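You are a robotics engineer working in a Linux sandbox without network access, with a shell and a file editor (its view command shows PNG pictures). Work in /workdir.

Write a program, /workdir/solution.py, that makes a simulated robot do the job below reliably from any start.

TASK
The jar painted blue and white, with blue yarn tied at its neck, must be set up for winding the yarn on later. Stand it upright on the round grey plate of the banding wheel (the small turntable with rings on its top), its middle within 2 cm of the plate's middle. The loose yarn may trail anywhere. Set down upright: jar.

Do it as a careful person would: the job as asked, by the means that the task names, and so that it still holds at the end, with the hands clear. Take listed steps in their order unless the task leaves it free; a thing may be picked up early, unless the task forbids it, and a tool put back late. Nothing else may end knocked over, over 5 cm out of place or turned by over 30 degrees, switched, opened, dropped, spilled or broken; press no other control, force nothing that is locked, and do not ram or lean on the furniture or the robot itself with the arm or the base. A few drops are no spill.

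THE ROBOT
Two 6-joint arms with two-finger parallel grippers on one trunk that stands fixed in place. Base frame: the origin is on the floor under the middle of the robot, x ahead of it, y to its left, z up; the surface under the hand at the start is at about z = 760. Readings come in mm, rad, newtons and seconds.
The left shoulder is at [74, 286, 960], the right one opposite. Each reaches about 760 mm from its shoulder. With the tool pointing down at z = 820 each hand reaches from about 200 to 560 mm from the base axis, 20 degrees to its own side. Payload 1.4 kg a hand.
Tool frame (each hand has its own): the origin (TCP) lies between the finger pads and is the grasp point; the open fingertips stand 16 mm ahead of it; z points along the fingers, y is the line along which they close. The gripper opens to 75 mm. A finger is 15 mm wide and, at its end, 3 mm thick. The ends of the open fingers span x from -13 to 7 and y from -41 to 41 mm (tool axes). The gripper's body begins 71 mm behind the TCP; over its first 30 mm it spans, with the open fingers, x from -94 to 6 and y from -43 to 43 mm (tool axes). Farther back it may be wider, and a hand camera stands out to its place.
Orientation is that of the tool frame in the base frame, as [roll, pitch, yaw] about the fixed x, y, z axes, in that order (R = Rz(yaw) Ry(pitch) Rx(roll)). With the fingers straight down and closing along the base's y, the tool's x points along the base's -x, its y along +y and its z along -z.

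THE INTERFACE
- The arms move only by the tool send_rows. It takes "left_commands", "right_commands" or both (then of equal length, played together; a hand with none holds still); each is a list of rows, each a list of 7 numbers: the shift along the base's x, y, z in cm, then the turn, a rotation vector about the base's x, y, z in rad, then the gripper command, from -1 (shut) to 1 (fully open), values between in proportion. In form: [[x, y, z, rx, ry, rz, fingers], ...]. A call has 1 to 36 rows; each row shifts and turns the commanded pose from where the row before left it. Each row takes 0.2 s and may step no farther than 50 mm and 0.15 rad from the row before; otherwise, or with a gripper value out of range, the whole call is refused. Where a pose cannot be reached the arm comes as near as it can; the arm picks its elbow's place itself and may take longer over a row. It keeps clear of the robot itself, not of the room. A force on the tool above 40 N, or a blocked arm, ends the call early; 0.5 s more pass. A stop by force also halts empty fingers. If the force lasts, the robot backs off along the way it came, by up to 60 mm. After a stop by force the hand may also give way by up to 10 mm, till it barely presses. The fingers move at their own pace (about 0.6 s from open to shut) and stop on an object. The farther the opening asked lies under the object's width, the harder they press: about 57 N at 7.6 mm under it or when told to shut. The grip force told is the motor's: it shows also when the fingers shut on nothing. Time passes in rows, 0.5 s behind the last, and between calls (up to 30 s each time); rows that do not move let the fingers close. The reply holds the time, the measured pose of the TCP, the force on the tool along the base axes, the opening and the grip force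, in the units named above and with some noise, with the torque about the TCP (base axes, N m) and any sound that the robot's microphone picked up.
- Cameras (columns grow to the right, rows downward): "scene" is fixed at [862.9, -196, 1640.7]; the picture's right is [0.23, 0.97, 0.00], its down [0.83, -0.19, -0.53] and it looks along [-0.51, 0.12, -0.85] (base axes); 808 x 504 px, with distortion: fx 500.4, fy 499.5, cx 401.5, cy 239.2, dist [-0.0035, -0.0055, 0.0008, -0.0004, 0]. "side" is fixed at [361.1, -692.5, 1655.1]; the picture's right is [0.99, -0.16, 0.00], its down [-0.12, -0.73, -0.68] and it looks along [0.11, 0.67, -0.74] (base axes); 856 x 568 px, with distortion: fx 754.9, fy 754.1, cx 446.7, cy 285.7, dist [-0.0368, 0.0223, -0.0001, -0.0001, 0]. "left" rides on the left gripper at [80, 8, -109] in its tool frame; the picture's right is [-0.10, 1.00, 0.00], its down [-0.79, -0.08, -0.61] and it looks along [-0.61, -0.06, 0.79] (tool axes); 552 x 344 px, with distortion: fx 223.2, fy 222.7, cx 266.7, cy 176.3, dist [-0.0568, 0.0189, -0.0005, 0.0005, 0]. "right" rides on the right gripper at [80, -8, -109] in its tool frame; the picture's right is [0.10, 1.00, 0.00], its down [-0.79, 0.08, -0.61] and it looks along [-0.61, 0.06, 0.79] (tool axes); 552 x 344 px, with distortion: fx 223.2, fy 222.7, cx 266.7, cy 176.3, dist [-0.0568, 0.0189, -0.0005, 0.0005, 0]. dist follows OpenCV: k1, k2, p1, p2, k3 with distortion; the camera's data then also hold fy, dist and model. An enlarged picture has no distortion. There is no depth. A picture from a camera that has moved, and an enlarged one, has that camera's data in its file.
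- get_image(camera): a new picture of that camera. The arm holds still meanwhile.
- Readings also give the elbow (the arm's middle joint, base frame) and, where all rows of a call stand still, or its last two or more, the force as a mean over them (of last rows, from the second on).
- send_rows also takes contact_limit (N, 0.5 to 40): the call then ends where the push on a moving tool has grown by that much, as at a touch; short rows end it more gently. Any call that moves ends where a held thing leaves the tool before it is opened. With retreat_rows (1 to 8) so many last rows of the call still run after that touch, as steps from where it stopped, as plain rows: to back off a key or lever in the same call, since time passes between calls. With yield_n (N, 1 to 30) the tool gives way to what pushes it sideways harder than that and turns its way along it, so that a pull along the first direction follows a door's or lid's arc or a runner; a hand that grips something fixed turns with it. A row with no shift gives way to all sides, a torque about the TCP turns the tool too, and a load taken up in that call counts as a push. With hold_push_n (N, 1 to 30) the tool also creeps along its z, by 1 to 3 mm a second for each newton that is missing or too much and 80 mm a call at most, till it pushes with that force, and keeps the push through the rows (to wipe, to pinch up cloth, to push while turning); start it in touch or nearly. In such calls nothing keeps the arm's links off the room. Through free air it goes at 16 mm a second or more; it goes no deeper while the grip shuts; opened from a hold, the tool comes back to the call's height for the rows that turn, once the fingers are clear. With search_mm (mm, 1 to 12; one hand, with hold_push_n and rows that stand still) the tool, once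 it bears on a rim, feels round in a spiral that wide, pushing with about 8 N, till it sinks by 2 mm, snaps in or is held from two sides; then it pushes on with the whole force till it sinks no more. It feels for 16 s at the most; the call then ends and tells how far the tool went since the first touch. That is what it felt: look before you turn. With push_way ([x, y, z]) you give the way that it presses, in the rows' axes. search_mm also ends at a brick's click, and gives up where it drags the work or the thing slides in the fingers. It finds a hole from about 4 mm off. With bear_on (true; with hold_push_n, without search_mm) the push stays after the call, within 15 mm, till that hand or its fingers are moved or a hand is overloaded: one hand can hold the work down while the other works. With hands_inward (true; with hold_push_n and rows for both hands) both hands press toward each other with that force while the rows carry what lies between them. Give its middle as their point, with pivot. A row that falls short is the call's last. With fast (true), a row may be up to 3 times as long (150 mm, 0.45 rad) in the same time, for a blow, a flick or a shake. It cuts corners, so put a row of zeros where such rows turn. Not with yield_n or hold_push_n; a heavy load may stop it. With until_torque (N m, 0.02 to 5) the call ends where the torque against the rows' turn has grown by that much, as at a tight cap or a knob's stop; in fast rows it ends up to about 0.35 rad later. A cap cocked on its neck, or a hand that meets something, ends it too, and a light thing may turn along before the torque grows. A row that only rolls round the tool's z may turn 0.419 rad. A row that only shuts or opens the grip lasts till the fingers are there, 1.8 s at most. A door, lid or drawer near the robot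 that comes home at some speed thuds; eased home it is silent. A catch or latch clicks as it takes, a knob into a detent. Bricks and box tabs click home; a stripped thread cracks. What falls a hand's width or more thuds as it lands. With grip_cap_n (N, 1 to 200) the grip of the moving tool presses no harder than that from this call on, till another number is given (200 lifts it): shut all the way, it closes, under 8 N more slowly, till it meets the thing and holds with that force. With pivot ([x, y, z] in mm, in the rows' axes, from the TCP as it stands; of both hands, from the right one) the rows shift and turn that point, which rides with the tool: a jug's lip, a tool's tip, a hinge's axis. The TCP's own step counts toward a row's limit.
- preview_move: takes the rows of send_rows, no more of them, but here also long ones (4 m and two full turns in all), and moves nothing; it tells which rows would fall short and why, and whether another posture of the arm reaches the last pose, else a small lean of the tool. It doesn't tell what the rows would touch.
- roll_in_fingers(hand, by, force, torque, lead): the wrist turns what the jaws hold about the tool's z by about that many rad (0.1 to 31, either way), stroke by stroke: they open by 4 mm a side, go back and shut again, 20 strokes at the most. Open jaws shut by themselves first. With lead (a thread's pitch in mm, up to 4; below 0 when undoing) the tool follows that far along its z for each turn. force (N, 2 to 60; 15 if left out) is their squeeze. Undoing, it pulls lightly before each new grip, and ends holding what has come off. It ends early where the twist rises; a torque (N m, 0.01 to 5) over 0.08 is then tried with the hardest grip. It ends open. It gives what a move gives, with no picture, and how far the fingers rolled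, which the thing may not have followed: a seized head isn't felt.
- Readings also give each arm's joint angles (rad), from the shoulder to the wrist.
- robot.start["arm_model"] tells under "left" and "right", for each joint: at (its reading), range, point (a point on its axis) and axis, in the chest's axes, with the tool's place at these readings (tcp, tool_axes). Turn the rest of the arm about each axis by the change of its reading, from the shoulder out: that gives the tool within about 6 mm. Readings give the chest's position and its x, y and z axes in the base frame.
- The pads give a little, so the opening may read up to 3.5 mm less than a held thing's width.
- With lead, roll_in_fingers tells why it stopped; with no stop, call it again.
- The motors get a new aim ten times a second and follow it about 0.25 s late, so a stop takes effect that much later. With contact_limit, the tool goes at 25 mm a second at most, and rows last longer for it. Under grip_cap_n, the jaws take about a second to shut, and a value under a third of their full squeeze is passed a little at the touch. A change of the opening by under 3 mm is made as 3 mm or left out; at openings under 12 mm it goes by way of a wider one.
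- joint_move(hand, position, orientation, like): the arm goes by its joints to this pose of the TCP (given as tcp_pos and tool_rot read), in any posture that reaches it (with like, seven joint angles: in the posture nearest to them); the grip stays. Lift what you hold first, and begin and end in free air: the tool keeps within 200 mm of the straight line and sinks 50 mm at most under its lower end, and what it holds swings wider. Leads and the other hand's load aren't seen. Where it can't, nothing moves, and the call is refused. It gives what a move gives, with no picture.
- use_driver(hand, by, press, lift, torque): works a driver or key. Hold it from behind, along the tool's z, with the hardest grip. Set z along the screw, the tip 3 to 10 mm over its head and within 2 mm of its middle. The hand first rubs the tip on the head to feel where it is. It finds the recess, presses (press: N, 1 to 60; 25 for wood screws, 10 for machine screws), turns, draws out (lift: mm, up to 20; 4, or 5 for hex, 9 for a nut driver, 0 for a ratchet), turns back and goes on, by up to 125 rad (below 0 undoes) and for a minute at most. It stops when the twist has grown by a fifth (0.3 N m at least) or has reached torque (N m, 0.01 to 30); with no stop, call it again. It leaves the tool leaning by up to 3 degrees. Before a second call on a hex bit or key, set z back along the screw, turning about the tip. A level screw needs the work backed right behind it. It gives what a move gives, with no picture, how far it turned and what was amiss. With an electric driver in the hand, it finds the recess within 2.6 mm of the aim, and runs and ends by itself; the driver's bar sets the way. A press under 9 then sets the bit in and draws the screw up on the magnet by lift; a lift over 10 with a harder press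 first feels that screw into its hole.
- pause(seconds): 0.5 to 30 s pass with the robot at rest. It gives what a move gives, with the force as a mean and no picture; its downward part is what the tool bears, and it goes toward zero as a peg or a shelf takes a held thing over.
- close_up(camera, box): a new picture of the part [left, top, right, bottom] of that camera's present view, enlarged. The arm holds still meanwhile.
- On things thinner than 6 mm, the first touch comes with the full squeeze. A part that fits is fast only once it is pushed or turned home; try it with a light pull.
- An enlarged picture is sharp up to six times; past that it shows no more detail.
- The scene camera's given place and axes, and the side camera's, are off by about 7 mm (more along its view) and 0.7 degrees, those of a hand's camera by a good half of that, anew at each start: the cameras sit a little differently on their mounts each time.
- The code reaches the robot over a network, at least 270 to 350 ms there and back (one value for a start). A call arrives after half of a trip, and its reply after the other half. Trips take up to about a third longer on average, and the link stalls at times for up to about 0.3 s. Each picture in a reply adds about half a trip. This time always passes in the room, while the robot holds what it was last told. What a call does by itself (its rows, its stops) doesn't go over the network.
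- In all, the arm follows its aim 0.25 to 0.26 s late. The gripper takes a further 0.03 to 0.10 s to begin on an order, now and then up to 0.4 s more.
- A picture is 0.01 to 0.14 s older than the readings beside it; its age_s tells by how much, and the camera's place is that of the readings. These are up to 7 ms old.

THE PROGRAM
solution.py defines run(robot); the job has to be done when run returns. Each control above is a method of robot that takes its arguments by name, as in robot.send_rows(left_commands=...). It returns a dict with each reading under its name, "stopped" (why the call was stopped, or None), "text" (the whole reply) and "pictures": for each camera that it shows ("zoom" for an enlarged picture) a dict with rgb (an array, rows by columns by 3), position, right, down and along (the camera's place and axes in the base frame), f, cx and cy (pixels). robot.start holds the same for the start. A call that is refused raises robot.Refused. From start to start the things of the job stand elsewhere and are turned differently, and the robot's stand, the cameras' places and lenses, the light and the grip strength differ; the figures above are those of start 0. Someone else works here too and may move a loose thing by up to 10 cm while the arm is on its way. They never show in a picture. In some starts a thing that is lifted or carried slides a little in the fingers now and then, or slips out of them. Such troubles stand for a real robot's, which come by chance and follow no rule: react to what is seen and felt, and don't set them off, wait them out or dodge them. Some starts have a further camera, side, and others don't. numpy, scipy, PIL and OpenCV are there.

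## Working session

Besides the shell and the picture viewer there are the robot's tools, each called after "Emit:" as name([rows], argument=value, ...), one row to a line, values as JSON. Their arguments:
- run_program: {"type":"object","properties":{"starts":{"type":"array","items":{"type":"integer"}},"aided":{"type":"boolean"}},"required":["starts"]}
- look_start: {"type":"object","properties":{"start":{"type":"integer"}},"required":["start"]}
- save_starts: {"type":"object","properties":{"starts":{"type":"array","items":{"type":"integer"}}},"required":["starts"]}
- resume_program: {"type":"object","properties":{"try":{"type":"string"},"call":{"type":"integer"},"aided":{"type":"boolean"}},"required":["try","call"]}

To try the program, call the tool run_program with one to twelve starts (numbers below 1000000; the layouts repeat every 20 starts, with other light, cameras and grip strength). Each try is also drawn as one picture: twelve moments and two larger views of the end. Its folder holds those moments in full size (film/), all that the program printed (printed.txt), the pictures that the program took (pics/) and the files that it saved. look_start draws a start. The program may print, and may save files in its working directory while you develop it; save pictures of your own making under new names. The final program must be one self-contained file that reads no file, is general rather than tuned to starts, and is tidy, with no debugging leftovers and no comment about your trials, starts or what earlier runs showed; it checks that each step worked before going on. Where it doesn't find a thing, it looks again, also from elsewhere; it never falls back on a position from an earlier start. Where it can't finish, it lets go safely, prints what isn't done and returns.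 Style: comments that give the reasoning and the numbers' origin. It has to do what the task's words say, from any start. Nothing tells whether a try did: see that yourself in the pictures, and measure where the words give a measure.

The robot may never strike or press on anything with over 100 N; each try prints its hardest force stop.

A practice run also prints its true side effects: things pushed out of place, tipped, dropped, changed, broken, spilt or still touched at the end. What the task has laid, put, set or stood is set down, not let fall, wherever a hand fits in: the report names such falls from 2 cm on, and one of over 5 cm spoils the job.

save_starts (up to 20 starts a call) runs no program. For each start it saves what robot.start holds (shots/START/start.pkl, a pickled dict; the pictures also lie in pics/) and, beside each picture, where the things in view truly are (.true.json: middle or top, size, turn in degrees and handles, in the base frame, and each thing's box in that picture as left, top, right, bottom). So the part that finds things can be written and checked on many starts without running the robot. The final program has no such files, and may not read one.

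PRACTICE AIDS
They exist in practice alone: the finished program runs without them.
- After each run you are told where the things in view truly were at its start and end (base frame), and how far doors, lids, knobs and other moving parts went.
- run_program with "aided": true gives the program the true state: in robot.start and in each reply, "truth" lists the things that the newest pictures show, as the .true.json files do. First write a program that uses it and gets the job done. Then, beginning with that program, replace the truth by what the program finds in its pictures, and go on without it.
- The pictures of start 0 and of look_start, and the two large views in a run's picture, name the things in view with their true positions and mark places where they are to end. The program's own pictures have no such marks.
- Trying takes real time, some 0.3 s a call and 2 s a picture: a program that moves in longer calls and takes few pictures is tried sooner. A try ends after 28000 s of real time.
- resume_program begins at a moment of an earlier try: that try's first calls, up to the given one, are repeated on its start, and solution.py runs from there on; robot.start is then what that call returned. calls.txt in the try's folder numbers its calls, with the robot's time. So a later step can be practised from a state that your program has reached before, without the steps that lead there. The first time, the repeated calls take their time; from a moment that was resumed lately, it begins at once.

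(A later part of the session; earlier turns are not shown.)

```bash
cd /workdir; ls; ls dev; wc -l dev/p*.py; cat dev/p1.py
```

```text
dev
pics
runs
shots
solution.py
start0
base.py
col.py
common.py
crops.py
dbg.py
fitprof.py
jm.py
kin.py
m1.png
m2.png
mont.py
ov.py
p1.py
p1_old.py
p2.py
p3.py
p3_neck.py
p3x.py
p3y.py
p3z.py
pk.py
prof.pkl
showlog.py
summ.py
t1.py
t10.py
t2.py
t3.py
t4.py
t5.py
t6.py
t7.py
t8.py
t9.py
tips.py
tips2.py
tn.py
util.py
x1.py
  406 dev/p1.py
  378 dev/p1_old.py
  159 dev/p2.py
  300 dev/p3.py
  255 dev/p3_neck.py
   93 dev/p3x.py
   24 dev/p3y.py
   13 dev/p3z.py
    8 dev/pk.py
 1636 total
"""Stand the blue and white jar on the middle of the banding wheel.

The jar's body (81 mm) is wider than the gripper opens, so it is carried by its glass neck, with
the hand leaning forward.  Jar, plate and fingers are found by fitting their known outlines to the
pictures.  Neither the cameras' places nor the arm's readings are exact, so all that has to be
exact is measured within one picture: the neck against the fingers in the hand's camera, and the
jar's foot against the plate's rings.  Lengths are in mm, angles in rad.
"""
from dataclasses import dataclass, replace
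from itertools import product

import cv2
import numpy as np
from scipy.ndimage import map_coordinates, uniform_filter1d
from scipy.optimize import least_squares
from scipy.spatial.transform import Rotation
from scipy.special import expit

UP = np.array([0.0, 0.0, 1.0])
DEG = np.pi / 180
TABLE_Z = 760.0                       # given with the robot

# The jar, measured by fitting outlines to enlarged pictures.  Its cross-section is the rounded
# square |x|^n + |y|^n = a^n, with a and n changing over the height above its foot.
JAR_HEIGHTS = [0, 2, 5, 12, 48, 68, 76, 84, 92, 100, 108, 113, 117, 119.5, 121]
JAR_HALF_WIDTHS = [31, 34, 37, 39.8, 40.3, 39.8, 37.6, 34.7, 32.7, 32.7, 34.5, 35.7, 35.7, 34, 30]
JAR_POWER_HEIGHTS, JAR_POWERS = [60, 90, 118], [3.2, 3.2, 2.3]
PAINT_LINE = 60.0                     # blue below, white above
SHOULDER = 121.0                      # the paint ends here, and the clear neck begins
MOUTH_RADIUS = 26.5                   # of the dark hole in the white shoulder
YARN_HEIGHT, YARN_RADIUS = 125.0, 33.5   # the turns that are tied round the neck
JAR_TOP = 135.0
NECK_WIDTH = 61.0

# The wheel's plate, measured likewise.
PLATE_HEIGHT = 60.0
PLATE_RADIUS = 84.0
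RING_RADII = (25.0, 45.0, 65.0)

# An open finger's outline in the tool frame, as the hand's camera sees it: the far edge of the
# pad as (z, x) and the edge of its back as (z, y).
PAD_EDGE = np.array([[-26, -33.3], [-16, -27], [-8, -22], [0, -16.9], [6, -11.5], [12, -6.1]])
BACK_EDGE = np.array([[-30, 52.3], [-20, 47.9], [-10, 44.3], [0, 42.6], [10, 40.8], [15, 39.6]])
FINGERTIP = np.array([4.8, 39.0, 16.0])
FULL_OPENING = 75.0


# ---------------------------------------------------------------- geometry and pictures

def unit(v):
    return v / np.linalg.norm(v, axis=-1, keepdims=True)


def turn(vector):
    return Rotation.from_rotvec(vector).as_matrix()


def level(angle):
    """Horizontal unit vectors at these headings."""
    return np.stack([np.cos(angle), np.sin(angle), np.zeros_like(angle)], -1)


def heading(v):
    return np.arctan2(v[..., 1], v[..., 0])


def flat_distance(a, b):
    return float(np.linalg.norm((a - b)[:2]))


def grid(*axes):
    return np.stack(np.meshgrid(*axes, indexing="ij"), -1).reshape(-1, len(axes))


@dataclass
class Pose:
    """A thing's place (the jar's foot, the plate's top) and axes, with the share of its outline
    that the picture confirmed."""
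    at: np.ndarray
    axes: np.ndarray
    support: float = 0.0

    def point(self, height):
        return self.at + height * self.axes[:, 2]

    @property
    def tilt(self):
        return float(np.arccos(np.clip(self.axes[2, 2], -1, 1)))


def surest(poses):
    return max(poses, key=lambda pose: pose.support, default=Pose(np.zeros(3), np.eye(3)))


class View:
    """A picture that can be asked for its colour at points in space."""

    def __init__(self, picture, shift=0.0):
        self.picture = picture
        self.eye = np.asarray(picture["position"]) + shift
        self.axes = np.array([picture[k] for k in ("right", "down", "along")]).T
        self.rgb = cv2.GaussianBlur(picture["rgb"].astype(np.float32), (0, 0), 0.8)  # the grain

    def project(self, points):
        p = self.picture
        local = (points - self.eye) @ self.axes
        depth = np.maximum(local[..., 2], 1.0)
        x, y = local[..., 0] / depth, local[..., 1] / depth
        k1, k2, p1, p2, k3 = p.get("dist", np.zeros(5))
        r2 = np.minimum(x * x + y * y, 2.5)      # beyond the corners the polynomial folds back
        radial = 1 + r2 * (k1 + r2 * (k2 + r2 * k3))
        u = x * radial + 2 * p1 * x * y + p2 * (r2 + 2 * x * x)
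        v = y * radial + 2 * p2 * x * y + p1 * (r2 + 2 * y * y)
        return np.stack([p["cx"] + p["f"] * u, p["cy"] + p.get("fy", p["f"]) * v], -1)

    def colour(self, points):
        """Red, green and blue at the points; NaN outside the picture."""
        where = np.moveaxis(self.project(points), -1, 0)[::-1]
        return np.stack([map_coordinates(self.rgb[..., c], where, order=1, cval=np.nan)
                         for c in range(3)], -1)

    def pixel_size(self, point):
        return abs((point - self.eye) @ self.axes[:, 2]) / self.picture["f"]


def tones(rgb):
    """Log ratios, which shade and exposure hardly change: blue over green, green over red, and
    log brightness.  The first two are about (0.1, 0.15) on the white paint, (0.15, 0.7) on the
    blue paint, (-0.5, 0.2) on the cloth and (0, 0) on the plate; casts shift them by 0.07."""
    r, g, b = np.moveaxis(np.log(rgb + 8.0), -1, 0)
    return b - g, g - r, (r + g + b) / 3


def contrast(a, b):
    """How clearly two colours differ, from 0 to 1."""
    return 1 - np.exp(-np.linalg.norm(a - b, axis=-1) / (0.1 * (a + b).mean(-1) + 10))


def mean_seen(values, least=0.3):
    """Mean over the last axis of what lies in the picture; 0 where too little does."""
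    seen = np.isfinite(values)
    return np.nansum(values, -1) / np.maximum(seen.sum(-1), 1) * (seen.mean(-1) >= least)


def peaks(places, scores, count, apart):
    """The best places that lie well apart."""
    found = []
    while len(found) < count and len(scores) and scores.max() > 0:
        found.append(places[scores.argmax()])
        scores = np.where(np.linalg.norm(places - found[-1], axis=1) < apart, 0, scores)
    return found


def fit_outline(view, model, start, prior, spread, reaches):
    """Move a model from `start` till its edges lie on the picture's.

    Each edge point is searched across its edge, within a reach that shrinks from round to round.
    What the picture cannot tell is held near the pose `prior`; `spread` is how far (level, in
    height, in tilt, in turn) the thing may be expected from that.
    """
    at, axes = start.at.copy(), start.axes.copy()
    stiffness = 1 / np.repeat(spread, [2, 1, 2, 1]) ** 2
    support = 0.0
    for reach in reaches:
        points, tangents, outward, kinds = model.edges((view.eye - at) @ axes)
        arms = points @ axes.T
        across = unit(np.cross(tangents @ axes.T, at + arms - view.eye))
        across *= np.sign(np.sum(across * (outward @ axes.T), 1))[:, None]
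        step = max(0.25, view.pixel_size(at) / 2, reach / 20)
        half = int(np.ceil(reach / step))
        band = max(3, round(model.band / step)) | 1
        offsets = step * np.arange(-half - 2 * band, half + 2 * band + 1)
        line = view.colour((at + arms)[:, None] + across[:, None] * offsets[:, None])
        seen = np.isfinite(line).all((1, 2))
        if seen.sum() < 0.25 * len(seen):
            return Pose(at, axes)
        line, arms, across, kinds = line[seen], arms[seen], across[seen], kinds[seen]
        smooth = uniform_filter1d(line, band, axis=1)

        def beside(colours, by):
            return colours[:, 2 * band + by:2 * band + by + 2 * half + 1]

        match = model.match(kinds, {k: beside(smooth, k * band) for k in range(-2, 3)},
                            {k: beside(line, 2 * k) for k in range(-1, 2)})
        found = offsets[2 * band + match.argmax(1)]
        strong = (match.max(1) > 0.25) & (abs(found) < half * step)
        slopes = np.hstack([across, np.cross(arms, across)])
        drift = np.r_[at - prior.at, Rotation.from_matrix(axes @ prior.axes.T).as_rotvec()]
        noise = max(reach / 4, view.pixel_size(at) / 2)
        change = np.zeros(6)
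        for scale in (4, 2, 1, 1, 1):
            # Yarn and leaves give false edges: a point counts less the farther it is off.
            # Neighbours share their errors, so about five points count as one measurement.
            miss = found - slopes @ change
            weight = strong / (1 + (miss / (scale * noise)) ** 2) ** 2 / (5 * noise ** 2)
            change = np.linalg.solve((slopes.T * weight) @ slopes + np.diag(stiffness),
                                     (slopes.T * weight) @ found - stiffness * drift)
        at, axes = at + change[:3], turn(change[3:]) @ axes
        close = abs(found - slopes @ change) < max(0.8, view.pixel_size(at))
        support = (strong & close).sum() / max(len(found), 0.5 * len(seen))
    return Pose(at, axes, float(support))


# ---------------------------------------------------------------- the jar

class Jar:
    WHITE, BLUE, PAINT, MOUTH, YARN = range(5)
    band = 1.5                        # the colours on both sides of an edge are means over this

    @staticmethod
    def radius(height, angle):
        n = np.interp(height, JAR_POWER_HEIGHTS, JAR_POWERS)
        return (np.interp(height, JAR_HEIGHTS, JAR_HALF_WIDTHS)
                / (abs(np.cos(angle)) ** n + abs(np.sin(angle)) ** n) ** (1 / n))

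    def surface(self, height, angle):
        return self.radius(height, angle)[..., None] * level(angle) + height[..., None] * UP

    def __init__(self):
        heights = np.r_[0, 1, 2, 3.5, np.arange(5, 117, 2.5), 117, 118.5, 120, SHOULDER]
        height, angle = np.meshgrid(heights, np.linspace(0, 2 * np.pi, 97), indexing="ij")
        self.mesh = self.surface(height, angle)
        self.normals = unit(np.cross(np.gradient(self.mesh, axis=1),
                                     np.gradient(self.mesh, axis=0)))
        self.normals[0], self.normals[-1] = -UP, UP

    def hidden(self, points, eye, along):
        """Whether the sight line through each point meets the jar at these distances."""
        p = points[:, None] + unit(eye - points)[:, None] * along[:, None]
        within = np.hypot(p[..., 0], p[..., 1]) < self.radius(p[..., 2], heading(p)) - 0.5
        return (within & (p[..., 2] > 0.5) & (p[..., 2] < SHOULDER - 0.5)).any(1)

    def edges(self, eye):
        """Points, tangents, outward directions and kinds of the edges that show from `eye`."""
        facing = np.sum((eye - self.mesh) * self.normals, -1)
        both = np.concatenate([self.mesh, self.normals], -1)
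        grazed = []
        for a, b in ((np.s_[:, :-1], np.s_[:, 1:]), (np.s_[:-1], np.s_[1:])):
            flips = facing[a] * facing[b] < 0
            share = (facing[a][flips] / (facing[a][flips] - facing[b][flips]))[:, None]
            grazed.append((1 - share) * both[a][flips] + share * both[b][flips])
        rim, normals = np.hsplit(np.concatenate(grazed), 2)
        # Through the neck and its yarn the shoulder's far edge doesn't show clearly.
        keep = ~self.hidden(rim, eye, np.arange(-130, 131, 6.0))
        keep &= (rim[:, 2] < SHOULDER - 4) | (eye[2] < SHOULDER)
        rim, normals = rim[keep], normals[keep]

        angle = np.linspace(0, 2 * np.pi, 96, endpoint=False)
        paint = self.surface(np.full_like(angle, PAINT_LINE), angle)
        along_paint = np.roll(paint, -1, 0) - np.roll(paint, 1, 0)
        shown = np.sum(unit(np.cross(along_paint, UP)) * unit(eye - paint), 1) > 0.12
        paint, along_paint = paint[shown], along_paint[shown]

        # The mouth shows as a dark ellipse only from above.
        radial = level(angle[::2] if unit(eye - SHOULDER * UP)[2] > 0.15 else angle[:0])
        mouth = MOUTH_RADIUS * radial + (SHOULDER - 0.5) * UP

        # Of the yarn round the neck, only the near side is seen without glass before it.
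        near = level(heading(eye) + np.linspace(-60, 60, 25) * DEG)
        yarn = YARN_RADIUS * near + YARN_HEIGHT * UP
        return (np.concatenate([rim, paint, mouth, yarn]),
                np.concatenate([np.cross(normals, eye - rim), along_paint,
                                np.cross(UP, radial), np.cross(UP, near)]),
                np.concatenate([normals, np.tile(UP, (len(paint), 1)), radial,
                                np.tile(UP, (len(yarn), 1))]),
                np.r_[np.where(rim[:, 2] > PAINT_LINE, self.WHITE, self.BLUE),
                      np.repeat([self.PAINT, self.MOUTH, self.YARN],
                                [len(paint), len(mouth), len(yarn)])])

    def match(self, kinds, broad, fine):
        """How well each place on the search lines looks like its kind of edge.  The broad colours
        choose the edge, the fine change between them places it; -1 is inside and 1 outside."""
        blue_in, teal_in, light_in = tones(broad[-1])
        blue_out, teal_out, light_out = tones(broad[1])
        sharp = contrast(fine[-1], fine[1])
        # The jar is bluer than all that lies behind it, even a grey wall.
        outline = (expit((blue_in + 0.02) / 0.03) * expit((blue_in - blue_out - 0.03) / 0.02)
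                   * expit((0.1 - blue_out) / 0.03) * sharp)
        # Yarn that hangs beside the jar lies between its two paints in tone.
        white = outline * expit((0.32 - teal_in) / 0.03)
        blue = outline * expit((teal_in - 0.48) / 0.04)
        paint = (expit((teal_in - teal_out - 0.2) / 0.04) * expit(blue_out / 0.03)
                 * expit((light_out - light_in) / 0.05) * sharp)
        mouth = (expit((light_out - light_in - 0.1) / 0.05) * expit((blue_out + 0.03) / 0.03)
                 * expit((blue_in + 0.1) / 0.03) * sharp)
        blue_on, teal_on, _ = tones(broad[0])
        ridge = teal_on - (tones(broad[-2])[1] + tones(broad[2])[1]) / 2
        yarn = np.tanh(ridge / 0.2) * expit((blue_on - 0.08) / 0.03) * expit((0.6 - teal_on) / 0.04)
        return np.choose(kinds[:, None], [white, blue, paint, mouth, yarn])

    @staticmethod
    def likeness(view, feet):
        """For a jar standing at each place: is there blue paint below, bluish white above, a
        darker mouth, and no more jar to its sides?"""
        toward = heading(view.eye - feet)[:, None]

        def sample(radius, heights, angles):
            height, angle = grid(heights, angles).T
            return tones(view.colour(feet[:, None] + radius * level(toward + angle * DEG)
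                                     + height[:, None] * UP))

        blue, teal, _ = sample(40, [15, 32, 50], [-50, -25, 0, 25, 50])
        foot = expit((teal - 0.35) / 0.06) * expit(blue / 0.04) * expit((0.42 - blue) / 0.04)
        blue, teal, light = sample(35, [72, 86, 100, 114], [-60, -30, 0, 30, 60])
        body = expit((blue - 0.01) / 0.03) * expit((0.4 - teal) / 0.08)
        blue, _, dark = sample(12, [SHOULDER], [0, 90, 180, 270])
        mouth = expit((blue + 0.05) / 0.04) * expit((mean_seen(light)[:, None] - dark) / 0.15)
        blue, teal, _ = sample(56, [15, 45, 80, 115], [-90, 90])
        beside = 1 - expit((blue - 0.03) / 0.03) * expit((teal - 0.08) / 0.04)
        return ((mean_seen(foot) + 0.15) * mean_seen(body) * (mean_seen(mouth) + 0.5)
                * (mean_seen(beside) + 0.2))

    def find(self, view, feet, spread, tries=3):
        """The best fit of a standing jar near any of these places."""
        blue, _, _ = tones(view.colour(feet + 90 * UP))
        likely = feet[blue > -0.1]
        yaws = turn(np.outer([0, 30, 60], UP) * DEG)          # the body repeats every 90 degrees

        def fit(foot, axes):
            prior = Pose(np.r_[foot[:2], np.median(feet[:, 2])], axes)
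            return fit_outline(view, self, Pose(foot, axes), prior, (*spread, 1.0),
                               (20, 14, 10, 7, 5, 4, 3, 3))

        places = peaks(likely, self.likeness(view, likely), tries, 50)
        best = surest(fit(foot, axes) for foot in places for axes in yaws)
        if 0.1 < best.support < 0.65:
            # Where little of the jar is in view, the fit may have caught on a neighbouring edge.
            around = best.at + 15 * level(np.arange(6) * np.pi / 3)
            best = surest([best, *(fit(foot, yaws[k % 3]) for k, foot in enumerate(around))])
        return best


# ---------------------------------------------------------------- the plate

class Plate:
    RING, RIM = range(2)
    band = 1.5

    def edges(self, _):
        radial = level(np.linspace(0, 2 * np.pi, 60, endpoint=False))
        radii = np.repeat([*RING_RADII, PLATE_RADIUS], len(radial))
        radial = np.tile(radial, (len(RING_RADII) + 1, 1))
        return (radii[:, None] * radial, np.cross(UP, radial), radial,
                np.where(radii < PLATE_RADIUS, self.RING, self.RIM))

    @staticmethod
    def grey(rgb):
        """The metal mirrors the lamps, so it may be anything from mid grey to pure white."""
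        blue, teal, light = tones(rgb)
        return (expit((0.17 - abs(blue)) / 0.025) * expit((0.15 - abs(teal)) / 0.025)
                * expit((light - 4.2) / 0.1))

    def match(self, kinds, broad, fine):
        inside, outside = broad[-1], broad[1]
        darker = np.minimum(inside.mean(-1), outside.mean(-1)) / (fine[0].mean(-1) + 1) - 1
        ring = np.tanh(darker / 0.06) * self.grey(inside) * self.grey(outside)
        rim = self.grey(inside) * contrast(fine[-1], fine[1]) * contrast(inside, outside)
        return np.choose(kinds[:, None], [ring, rim])

    def likeness(self, view, tops):
        """For a plate at each place: is it grey within its rim, and different beyond?"""
        radial = level(np.linspace(0, 2 * np.pi, 20, endpoint=False))
        within, inner, outer = (view.colour(tops[:, None] + radius * radial)
                                for radius in (55, PLATE_RADIUS - 8, PLATE_RADIUS + 8))
        return mean_seen(self.grey(within) * self.grey(inner) * contrast(inner, outer), 0.5)

    def find(self, view, tops, spread, tries=3):
        """The best fit of the plate near any of these places."""
        cross = 55 * level(np.arange(4) * np.pi / 2)
        likely = tops[mean_seen(self.grey(view.colour(tops[:, None] + cross))) > 0.3]

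        def fit(top):
            prior = Pose(np.r_[top[:2], np.median(tops[:, 2])], np.eye(3))
            return fit_outline(view, self, Pose(top, np.eye(3)), prior, (*spread, 1.0),
                               (9, 7, 5, 4, 3))

        return surest(map(fit, peaks(likely, self.likeness(view, likely), tries, 40)))


JAR, PLATE = Jar(), Plate()


# ---------------------------------------------------------------- the hand camera's mount

def mount_error(view, tcp, axes):
    """How far the hand's camera sits from its given place, in tool axes, and how clear the fit is.

    The error is some 4 mm, too much for a neck that is 14 mm high.  The open fingers are always
    in view, so their outline is shifted till it parts dark finger from lighter ground best.
    """
    def finger_edge(grow):
        z = np.linspace(-22, 11, 14)
        pad = np.c_[np.interp(z, *PAD_EDGE.T), np.full_like(z, FULL_OPENING / 2 - grow), z]
        back = np.c_[np.full_like(z, 6.0), np.interp(z, *BACK_EDGE.T) + grow, z]
        tip = FINGERTIP + grow * np.array([0.6, 0, 0.8]) + np.outer([-0.5, 0, 0.5], [0, 1, 0])
        one = np.concatenate([pad, back, tip])
        return np.concatenate([one, one * [1, -1, 1]])

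    error, clarity = np.zeros(3), 0.0
    for step in (1.5, 0.6, 0.2):
        errors = error + step * grid(*[np.arange(-8, 9)] * 3)
        inner, outer = (view.colour(tcp + (finger_edge(grow) - errors[:, None]) @ axes.T)[..., 1]
                        for grow in np.array([-1, 1]) * max(step, 0.7))
        scores = mean_seen(np.tanh(4 * (outer - inner) / (outer + inner + 10)))
        error, clarity = errors[scores.argmax()], scores.max()
    return error, float(clarity)
```

```bash
cd /workdir; cat dev/p2.py; cat dev/dbg.py
```

```text
# ---------------------------------------------------------------- the arms

class Setback(Exception):
    """A step did not work; the job goes on from a fresh look."""


def tool_axes(toward, lean, up=UP):
    """Fingers that point along a heading, `lean` off straight down, and close level."""
    y = unit(np.cross(up, level(toward)))
    z = np.sin(lean) * np.cross(y, up) - np.cos(lean) * up
    return np.column_stack([np.cross(y, z), y, z])


class Arm:
    def __init__(self, robot, name):
        self.robot, self.name = robot, name
        self.reading = robot.start
        self.grip = 1.0
        model = robot.start["arm_model"][name]
        chest, origin = np.array(robot.start["chest axes"]), robot.start["chest position"]
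        moving = np.diff(model["range"])[:, 0] > 0
        self.rest, self.range = np.array(model["at"])[moving], np.array(model["range"])[moving]
        self.joint_points = np.array(model["point"])[moving] @ chest + origin
        self.joint_axes = unit(np.array(model["axis"])[moving] @ chest)
        self.rest_tcp = model["tcp"] @ chest + origin
        self.rest_axes = (model["tool_axes"] @ chest).T
        self.base = self.joint_points[0]

    @property
    def tcp(self):
        return np.array(self.reading[self.name + "_tcp_pos"])

    @property
    def axes(self):
        return Rotation.from_euler("xyz", self.reading[self.name + "_tool_rot"]).as_matrix()

    @property
    def width(self):
        return self.reading[self.name + "_width"]

    def toward(self, point):
        return heading(point - self.base)

    def reaches(self, tcp, axes, spare=0.0):
        """Whether the joints can take this pose, even if it lay `spare` farther out."""
        goal = tcp + spare * level(self.toward(tcp))

        def miss(joints):
            at, turned = self.rest_tcp, self.rest_axes
            turns = turn(self.joint_axes * (joints - self.rest)[:, None])
            for point, rotation in zip(self.joint_points[::-1], turns[::-1]):
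                at, turned = point + rotation @ (at - point), rotation @ turned
            return np.r_[at - goal, 200 * Rotation.from_matrix(turned @ axes.T).as_rotvec()]

        low, high = self.range[:, 0] + 0.05, self.range[:, 1] - 0.05
        fit = least_squares(miss, np.clip(self.rest, low + 0.1, high - 0.1), bounds=(low, high))
        return np.linalg.norm(fit.fun) < 0.5

    def send(self, rows):
        """Play rows of shift (mm) and turn; any stop is a setback."""
        commands = [[*np.divide(row[:3], 10), *row[3:], self.grip] for row in rows]
        self.reading = self.robot.send_rows(
            **{self.name + "_commands": np.array(commands, float).tolist()})
        if self.reading["stopped"]:
            raise Setback(f"the {self.name} arm stopped: {self.reading['stopped']}")

    def move(self, tcp, axes=None, pace=30.0):
        """Add to the command what the hand lacks of a pose, along a straight line, easing in and
        out; `pace` is the longest row."""
        shift = tcp - self.tcp
        twist = np.zeros(3)
        if axes is not None:
            twist = Rotation.from_matrix(axes @ self.axes.T).as_rotvec()
        need = max(np.linalg.norm(shift) / pace, np.linalg.norm(twist) / (pace / 300))
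        count = int(np.clip(np.ceil(need * np.pi / 2), 1, 35))
        shares = -np.diff(np.cos(np.linspace(0, np.pi, count + 1))) / 2
        self.send([*np.outer(shares, np.r_[shift, twist]), np.zeros(6)])

    def settle(self, tcp, axes, within, pace=30.0):
        """Friction and load leave the soft joints short, so ask again for what is missing."""
        for _ in range(4):
            self.move(tcp, axes, pace)
            if np.linalg.norm(tcp - self.tcp) < within:
                break

    def set_grip(self, grip):
        self.grip = grip
        self.send([np.zeros(6)] * 3)


# ---------------------------------------------------------------- the cameras

TABLE = grid(np.arange(200, 1000, 6.0), np.arange(-600, 600, 6.0), [TABLE_Z])
JAR_BOX = grid([-55, 55], [-55, 55], [-10, JAR_TOP + 10])
PLATE_BOX = grid([-95, 95], [-95, 95], [0])


def around(place, span, rises=(0,)):
    steps = np.arange(-span, span + 1, 5.0)
    return place + grid(steps, steps, rises)


def enlarge(robot, name, view, points):
    """A new, enlarged picture of what shows these points in `view`; None if too little does."""
    where, size = view.project(points), view.rgb.shape[1::-1]
    low, high = np.clip(where.min(0), 0, size), np.clip(where.max(0), 0, size)
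    if min(high - low) < 20:
        return None
    reply = robot.close_up(camera=name, box=[int(edge) for edge in (*low, *high)])
    return View(reply["pictures"]["zoom"], view.eye - view.picture["position"])


class HandCamera:
    """What it sees is placed by the arm's readings, and so shares their errors: aiming the hand
    at such a place brings the fingers to the thing itself."""

    def __init__(self, arm):
        self.arm = arm
        self.mount, self.clarity = np.zeros(3), 0.0
        self.last = arm.robot.start["pictures"][arm.name], arm.tcp, arm.axes

    def whole(self):
        arm = self.arm
        picture = arm.robot.get_image(camera=arm.name)["pictures"][arm.name]
        if arm.width > FULL_OPENING - 1:
            mount, clarity = mount_error(View(picture), arm.tcp, arm.axes)
            if clarity > self.clarity:
                self.mount, self.clarity = mount, clarity
        return View(picture, arm.axes @ self.mount)

    def enlarged(self, points):
        arm, (picture, tcp, axes) = self.arm, self.last
        since = arm.axes @ axes.T
        now = {key: since @ picture[key] for key in ("right", "down", "along")}
        now["position"] = arm.tcp + since @ (picture["position"] - tcp)
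        return enlarge(arm.robot, arm.name, View(picture | now, arm.axes @ self.mount), points)

    def search(self, places):
        """The jar anywhere among these places.  The readings may put it 30 mm too high or low."""
        places = np.concatenate([places + rise * UP for rise in (-30, -15, 0, 15, 30)])
        return JAR.find(self.whole(), places, (50, 20, 4 * DEG))

    def track(self, jar):
        """The jar close to where it is expected."""
        across = np.outer([-65, 65], self.arm.axes[:, 1])
        view = self.enlarged(np.concatenate([jar.point(h) + across for h in (-10, JAR_TOP + 15)]))
        if view is None:
            return Pose(jar.at, jar.axes)

        def fit(offset):
            return fit_outline(view, JAR, Pose(jar.at + offset, jar.axes), jar,
                               (15, 15, 1.5 * DEG, 5 * DEG), (14, 10, 7, 5, 4, 3, 2))

        best = fit(0)
        if best.support < 0.55:
            best = surest([best, *map(fit, np.concatenate([10 * np.eye(3), -10 * np.eye(3)]))])
        return best


# ---- development only
import pickle
np.set_printoptions(precision=1, suppress=True, linewidth=200)
LOG, STATE = [], {}
def note(*items):
    out = []
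    for x in items:
        if isinstance(x, Pose): out.append('<%s t%s s%.2f>' % (x.at, x.axes[:2, 2] / DEG, x.support))
        elif isinstance(x, float): out.append('%.1f' % x)
        else: out.append(str(x))
    print('%5.1f' % STATE.get('t', 0), *out, STATE.pop('T', ''))
_track = HandCamera.track
_enl = HandCamera.enlarged
def enl(self, pts):
    STATE['v'] = _enl(self, pts); return STATE['v']
def track(self, jar):
    fit = _track(self, jar); v = STATE['v']
    if v is not None: LOG.append((v.picture, v.eye, jar.at, jar.axes, fit.at, fit.axes, fit.support, self.arm.tcp, self.arm.axes))
    return fit
HandCamera.track, HandCamera.enlarged = track, enl
class Spy:
    def __init__(self, robot): self._r = robot
    def __getattr__(self, k):
        f = getattr(self._r, k)
        if not callable(f) or isinstance(f, type): return f
        def g(**kw):
            rep = f(**kw); STATE['t'] = rep.get('time', STATE.get('t', 0))
            if 'sound' in rep.get('text', '').lower() or 'short' in rep.get('text', '').lower(): print('   TEXT', [l for l in rep['text'].split('\n') if 'sound' in l.lower() or 'short' in l.lower()])
            for t in rep.get('truth', []):
                if t['name'] == 'leaf-patterned jar': STATE['T'] = 'T%s %s %s' % (t['centre'][:2], t['foot_top_z'][0], t['tilt'])
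            return rep
        return g
_run = run
def run(robot):
    import io, contextlib, traceback
    buf = io.StringIO()
    with contextlib.redirect_stdout(buf):
        try: _run(Spy(robot))
        except Exception: traceback.print_exc(file=buf)
    open('trace.txt', 'w').write(buf.getvalue())
    pickle.dump(LOG, open('log.pkl', 'wb'))
    print('\n'.join(l[:150] for l in buf.getvalue().split('\n') if l and not l[:5].strip().replace('.', '').isdigit()))
```

```bash
cd /workdir; cat dev/p3.py; cat dev/x1.py
```

```text
# ---------------------------------------------------------------- the job

@dataclass
class Grip:
    pad: tuple                        # the point between the pads (tool axes) that goes ...
    height: float                     # ... on the jar's axis at this height
    sink: float                       # the last part of the way, which is straight down
    widths: tuple                     # what the shut fingers should read


# The shoulder's upright sides are the only sure hold: the pads reach 15 mm down past its corner.
# It is 72 to 73 mm wide across the flats and too wide across the corners.
SHOULDER_GRIP = Grip((-5, 0, -5), 116.0, 28.0, (70.0, 74.7))
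# The neck can be taken from any side, but is short and tapers, so the jar creeps out of the
# fingers.  It serves only to turn the jar, just clear of the table.
NECK_GRIP = Grip((6, 0, 7), 130.0, 0.0, (59.0, 70.0))

# A flatter hand reaches farther, but brings its camera, which hangs under it, nearer the table.
LEANS = np.arange(55, 86, 2.5) * DEG
REACH_SPARE = 25.0                    # under 15 mm from full stretch the arm sways

# Stations of the approach, as (short of the jar, above its neck).  Each joint trails its command
# by up to 10 mm's worth in the way it last went, so every step advances: no joint turns back,
# and small corrections are then followed exactly.
APPROACH = ((90, 25), (45, 16), (18, 7), (3, 2))

CLEARANCE = 28.0                      # of the carried jar over the plate, for the readings' errors
CENTRED = 13.0                        # the task's 20 mm, less what a picture may be off
SURE = 0.4                            # true fits have a support over 0.5, false ones under 0.35


@dataclass
class Plan:
    arm: Arm
    grip: Grip
    toward: float
    lean: float

    def pose(self, jar, short=0.0, above=0.0):
        up = jar.axes[:, 2]
        axes = tool_axes(self.toward, self.lean, up)
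        aim = jar.point(self.grip.height + above) - short * np.cross(axes[:, 1], up)
        return aim - axes @ self.grip.pad, axes

    def error(self, jar):
        """How far the fingers are beyond, beside and above their place on the jar."""
        arm, up = self.arm, jar.axes[:, 2]
        ahead = unit(np.cross(arm.axes[:, 1], up))
        off = arm.tcp + arm.axes @ self.grip.pad - jar.point(self.grip.height)
        return off @ np.column_stack([ahead, np.cross(up, ahead), up])


def off_flats(jar, toward):
    """The turn from a heading to the nearest one that runs along two flats of the jar."""
    return (heading(jar.axes[:, 0]) - toward + np.pi / 4) % (np.pi / 2) - np.pi / 4


def plan_lift(arms, jar, plate):
    """The easiest shoulder grip that reaches both jar and plate, if there is any."""
    over_plate = Pose(plate.at + CLEARANCE * UP, np.eye(3))
    options = []
    for arm, slant, lean in product(arms, np.array([0, 6, 12]) * DEG, LEANS):
        off = off_flats(jar, arm.toward(jar.at))
        swing = off - np.clip(off, -slant, slant)
        options.append((slant + lean / 2 + abs(swing) / 4,
                        Plan(arm, SHOULDER_GRIP, arm.toward(jar.at) + swing, lean)))
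    for _, plan in sorted(options, key=lambda option: option[0]):
        there = replace(plan, toward=plan.arm.toward(plate.at))
        if (plan.arm.reaches(*plan.pose(jar), REACH_SPARE)
                and plan.arm.reaches(*there.pose(over_plate), REACH_SPARE)):
            return plan
    return None


class Job:
    def __init__(self, robot):
        self.robot = robot
        self.arms = [Arm(robot, name) for name in ("left", "right")]
        self.hand_cameras = {arm: HandCamera(arm) for arm in self.arms}
        self.fixed = [name for name in ("scene", "side") if name in robot.start["pictures"]]

    # ------------------------------------------------------------ looking

    def fixed_views(self):
        for name in self.fixed:
            yield name, View(self.robot.get_image(camera=name)["pictures"][name])

    def plate_in(self, name, view, jar_rise=0.0):
        """The plate, and the enlarged picture of it and of the room for the jar above it.  Glare
        washes the rings out of the whole picture, but less so out of an enlarged one."""
        rough = PLATE.find(view, TABLE + PLATE_HEIGHT * UP, (50, 7, DEG))
        if rough.support < 0.1:
            return rough, None
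        room = np.concatenate([PLATE_BOX, JAR_BOX + jar_rise * UP])
        close = enlarge(self.robot, name, view, rough.at + room)
        if close is None:
            return rough, None
        return PLATE.find(close, around(rough.at, 20), (30, 7, DEG), 1), close

    @staticmethod
    def jar_over(plate, close, rise=0.0, tilt=2 * DEG):
        return JAR.find(close, around(plate.at, 70, [rise]), (30, 4, tilt), 2)

    def survey(self):
        """The jar and the plate, if possible from the same picture."""
        sights = []
        for name, view in self.fixed_views():
            plate, close = self.plate_in(name, view)
            jar = JAR.find(view, TABLE, (50, 7, DEG))
            if close and plate.support > SURE:
                jar = surest([jar, self.jar_over(plate, close)])
            sights.append((jar, plate))
            note('survey', name, jar, plate)
        jar, plate = max(sights, key=lambda sight: min(pose.support for pose in sight))
        if min(jar.support, plate.support) < SURE:
            jar, plate = map(surest, zip(*sights))
        return jar, plate

    # ------------------------------------------------------------ moving about

    def look_pose(self, arm, place):
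        """A pose above and before a place, from where the hand's camera sees a whole jar there."""
        toward = arm.toward(place)
        axes = tool_axes(toward, 35 * DEG)
        for back in range(150, 400, 20):
            tcp = place + 240 * UP - back * level(toward)
            if arm.reaches(tcp, axes, 25):
                break
        return tcp, axes

    def park(self, arm):
        """Out of the other arm's way and of the cameras' sight, high above the table."""
        side = np.sign(arm.base[1])
        if side * arm.tcp[1] < 400 or arm.tcp[0] > 320:
            arm.move(np.array([250.0, side * 470, 1020]), tool_axes(side * 0.3, 0.0))

    def withdraw(self, arm):
        """Open, and leave upward: drawn straight back, the hand would first dip onto the jar."""
        arm.set_grip(1.0)
        arm.move(arm.tcp + 55 * UP, pace=12)
        arm.move(arm.tcp + 30 * UP - 90 * level(arm.toward(arm.tcp)), pace=20)

    # ------------------------------------------------------------ the steps

    def sight(self, arm, jar):
        """Go and see the jar with the hand's own camera."""
        self.park(self.arms[arm is self.arms[0]])
        arm.move(*self.look_pose(arm, jar.at))
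        camera = self.hand_cameras[arm]
        near = TABLE[np.linalg.norm((TABLE - jar.at)[:, :2], axis=1) < 160]
        on_plate = jar.at[2] > TABLE_Z + PLATE_HEIGHT / 2
        jar = camera.search(near + on_plate * PLATE_HEIGHT * UP)
        jar = camera.track(jar) if jar.support > 0.2 else jar
        note('far', jar, camera.mount, camera.clarity)
        if jar.support < SURE:
            raise Setback("the hand's camera does not show the jar")
        return jar

    def approach(self, plan, jar):
        """Bring the open fingers round the neck, looking again at each station."""
        arm = plan.arm
        for short, above in APPROACH:
            arm.move(*plan.pose(jar, short, plan.grip.sink + above), pace=30 if short > 50 else 8)
            jar = self.hand_cameras[arm].track(jar)
            note('approach', short, jar, plan.error(jar), 'yaw %.0f' % (off_flats(jar, plan.toward) / DEG))
            if jar.support < SURE:
                raise Setback("the jar is no longer where it was seen")
        return jar

    def grasp(self, plan, jar):
        arm = plan.arm
        for _ in range(3):
            jar = self.approach(plan, jar)
            for _ in range(8):
                above = plan.error(jar)[2]
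                if above < 2.5:
                    break
                arm.move(*plan.pose(jar, above=max(above - 9, 0)), pace=5)
                note('sink', plan.error(jar))
            if all(abs(plan.error(jar)) < (8, 4, 4)):
                arm.set_grip(-1.0)
                jar = self.hand_cameras[arm].track(jar)
                note('closed', arm.width, jar, plan.error(jar))
                if plan.grip.widths[0] < arm.width < plan.grip.widths[1]:
                    return jar
            self.withdraw(arm)
        raise Setback("the fingers did not get a good grip on the jar")

    def check_hold(self, arm):
        if arm.width < NECK_GRIP.widths[0] - 4:
            raise Setback("the jar slipped out of the fingers")

    def lift(self, arm, rise, aside):
        """The jar's weight bends the arm by some 25 mm and the wrist by 5 degrees.  Taken up in
        small steps, that is made good before the jar swings against the wheel."""
        start, axes = arm.tcp, arm.axes
        for _ in range(6):
            arm.move(np.r_[(start + aside)[:2], arm.tcp[2] + 12], axes, pace=8)
            note('lift', arm.tcp - start, arm.width)
            self.check_hold(arm)
            if arm.tcp[2] > start[2] + 8:
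                break
        arm.settle(start + aside + rise * UP, axes, within=6, pace=15)
        self.check_hold(arm)

    def centre(self, arm, axes, landing):
        """Bring the jar's foot over the plate's middle, as seen within one picture."""
        goal = np.r_[arm.tcp[:2], landing + CLEARANCE]
        for _ in range(5):
            rise, sights = arm.tcp[2] - landing, []
            for name, view in self.fixed_views():
                plate, close = self.plate_in(name, view, rise)
                if close and plate.support > SURE:
                    jar = self.jar_over(plate, close, rise, 4 * DEG)
                    note('centre', name, jar, plate, jar.at - plate.at, rise)
                    if jar.support > SURE:
                        sights.append(plate.at - jar.at)
            if not sights:
                raise Setback("the jar was not seen over the plate")
            off = np.mean(sights, 0)[:2]
            goal[:2] = arm.tcp[:2] + off
            if np.linalg.norm(off) < 6:
                break
            arm.settle(goal, axes, within=4, pace=12)
            self.check_hold(arm)
        return goal

    def set_down(self, arm, goal, axes, landing):
        """Lower the jar till the hand stops following: the force reading, with its friction, is
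        too rough to feel a jar of 3 N land."""
        heights = [arm.tcp[2]]
        for _ in range(24):
            arm.move(np.r_[goal[:2], arm.tcp[2] - 5], axes, pace=4)
            note('down', arm.tcp - [*goal[:2], landing], arm.width, arm.reading[arm.name + '_wrist_force'][2])
            self.check_hold(arm)
            heights.append(arm.tcp[2])
            if len(heights) > 4 and heights[-4] - heights[-1] < 2.5 and heights[-1] < heights[0] - 6:
                break
        # Take the last push back, or the opened hand would drop onto the shoulder.
        arm.send([[0, 0, 5, 0, 0, 0]] * 2)

    def move_jar(self, jar, plate):
        arm, _ = self.choose(self.arms, jar, plate)
        self.arm = arm
        on_plate = jar.at[2] > TABLE_Z + PLATE_HEIGHT / 2
        rise = 0.0 if on_plate else PLATE_HEIGHT
        self.park(self.arms[arm is self.arms[0]])
        arm.move(*self.look_pose(arm, jar.at))
        camera = self.hand_cameras[arm]
        near = TABLE[np.linalg.norm((TABLE - jar.at)[:, :2], axis=1) < 160]
        jar = camera.search(near + (PLATE_HEIGHT - rise) * UP)
        note('far', jar, camera.mount, camera.clarity)
        jar = camera.track(jar) if jar.support > 0.2 else jar
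        note('far', jar)
        if jar.support < SURE:
            raise Setback("the hand's camera does not show the jar")
        _, lean = self.choose([arm], jar, plate)
        note('plan', arm.name, lean / DEG)
        jar = self.grasp(arm, jar, lean)

        landing, axes = arm.tcp[2] + rise, arm.axes
        held = Pose((jar.at - arm.tcp) @ axes, axes.T @ jar.axes)
        self.lift(arm, rise + CLEARANCE, 6 * level(heading(jar.at - plate.at)))
        now = camera.track(Pose(arm.tcp + arm.axes @ held.at, arm.axes @ held.axes))
        note('lifted', arm.width, now, grip_error(arm, now))

        plate = surest([self.plate_in(name, view)[0] for name, view in self.fixed_views()])
        note('plate', plate)
        axes = turn((arm.toward(plate.at) - arm.toward(jar.at)) * UP) @ axes
        goal = np.r_[(plate.at - axes @ held.at)[:2], landing + CLEARANCE]
        arm.settle(goal, axes, within=6, pace=20)
        self.check_hold(arm)
        now = camera.track(Pose(arm.tcp + arm.axes @ held.at, arm.axes @ held.axes))
        note('carried', arm.width, now, grip_error(arm, now))
        goal = self.centre(arm, axes, landing)
        self.set_down(arm, goal, axes, landing)
        note('rest', arm.tcp - [*goal[:2], landing])
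        self.withdraw(arm)

    def run(self):
        for _ in range(4):
            jar, plate = self.survey()
            if min(jar.support, plate.support) < SURE:
                print("not found")
                return
            if abs(jar.at[2] - plate.at[2]) < 20 and flat_distance(jar.at, plate.at) < CENTRED:
                print("done", flat_distance(jar.at, plate.at))
                return
            try:
                self.move_jar(jar, plate)
            except Setback as setback:
                print("SETBACK", setback, self.arm.reading['time'])
                self.withdraw(self.arm)
        print("not done")


def run(robot):
    Job(robot).run()

def run(robot):
    job = Job(robot)
    jar, plate = job.survey()
    arm = plan_lift(job.arms, jar, plate).arm
    cam = job.hand_cameras[arm]
    for rep in range(4):
        ws = []; es = []
        try:
            jar = job.sight(arm, jar)
            plan = plan_lift([arm], jar, plate)
            jar = job.grasp(plan, jar); e = plan.error(jar)
            ws.append(arm.width)
            p0, A = arm.tcp, arm.axes
            held = Pose((jar.at - p0) @ A, A.T @ jar.axes)
            away = level(heading(jar.at - plate.at))
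            job.lift(arm, 30, 0 * away)
            ws.append(arm.width)
            side = np.cross(UP, away); side = side if side @ level(arm.toward(jar.at)) < 0 else -side
            for k in range(12):
                arm.move(p0 + 30 * UP + 70 * side * (k % 2 == 0), A, 20); ws.append(arm.width); job.check_hold(arm)
                if k % 2:
                    now = cam.track(Pose(arm.tcp + arm.axes @ held.at, arm.axes @ held.axes)); es.append(round(float(plan.error(now)[2]), 1))
                    held = Pose((now.at - arm.tcp) @ arm.axes, arm.axes.T @ now.axes)
            job.set_down(arm, p0, A, p0[2])
        except Setback as s:
            ws.append(str(s)[-90:-40])
        print('yaw %.0f' % (off_flats(jar, plan.toward) / DEG), 'got', e, ws[:2], ws[2::3], ws[-1], es)
        job.withdraw(arm)
```

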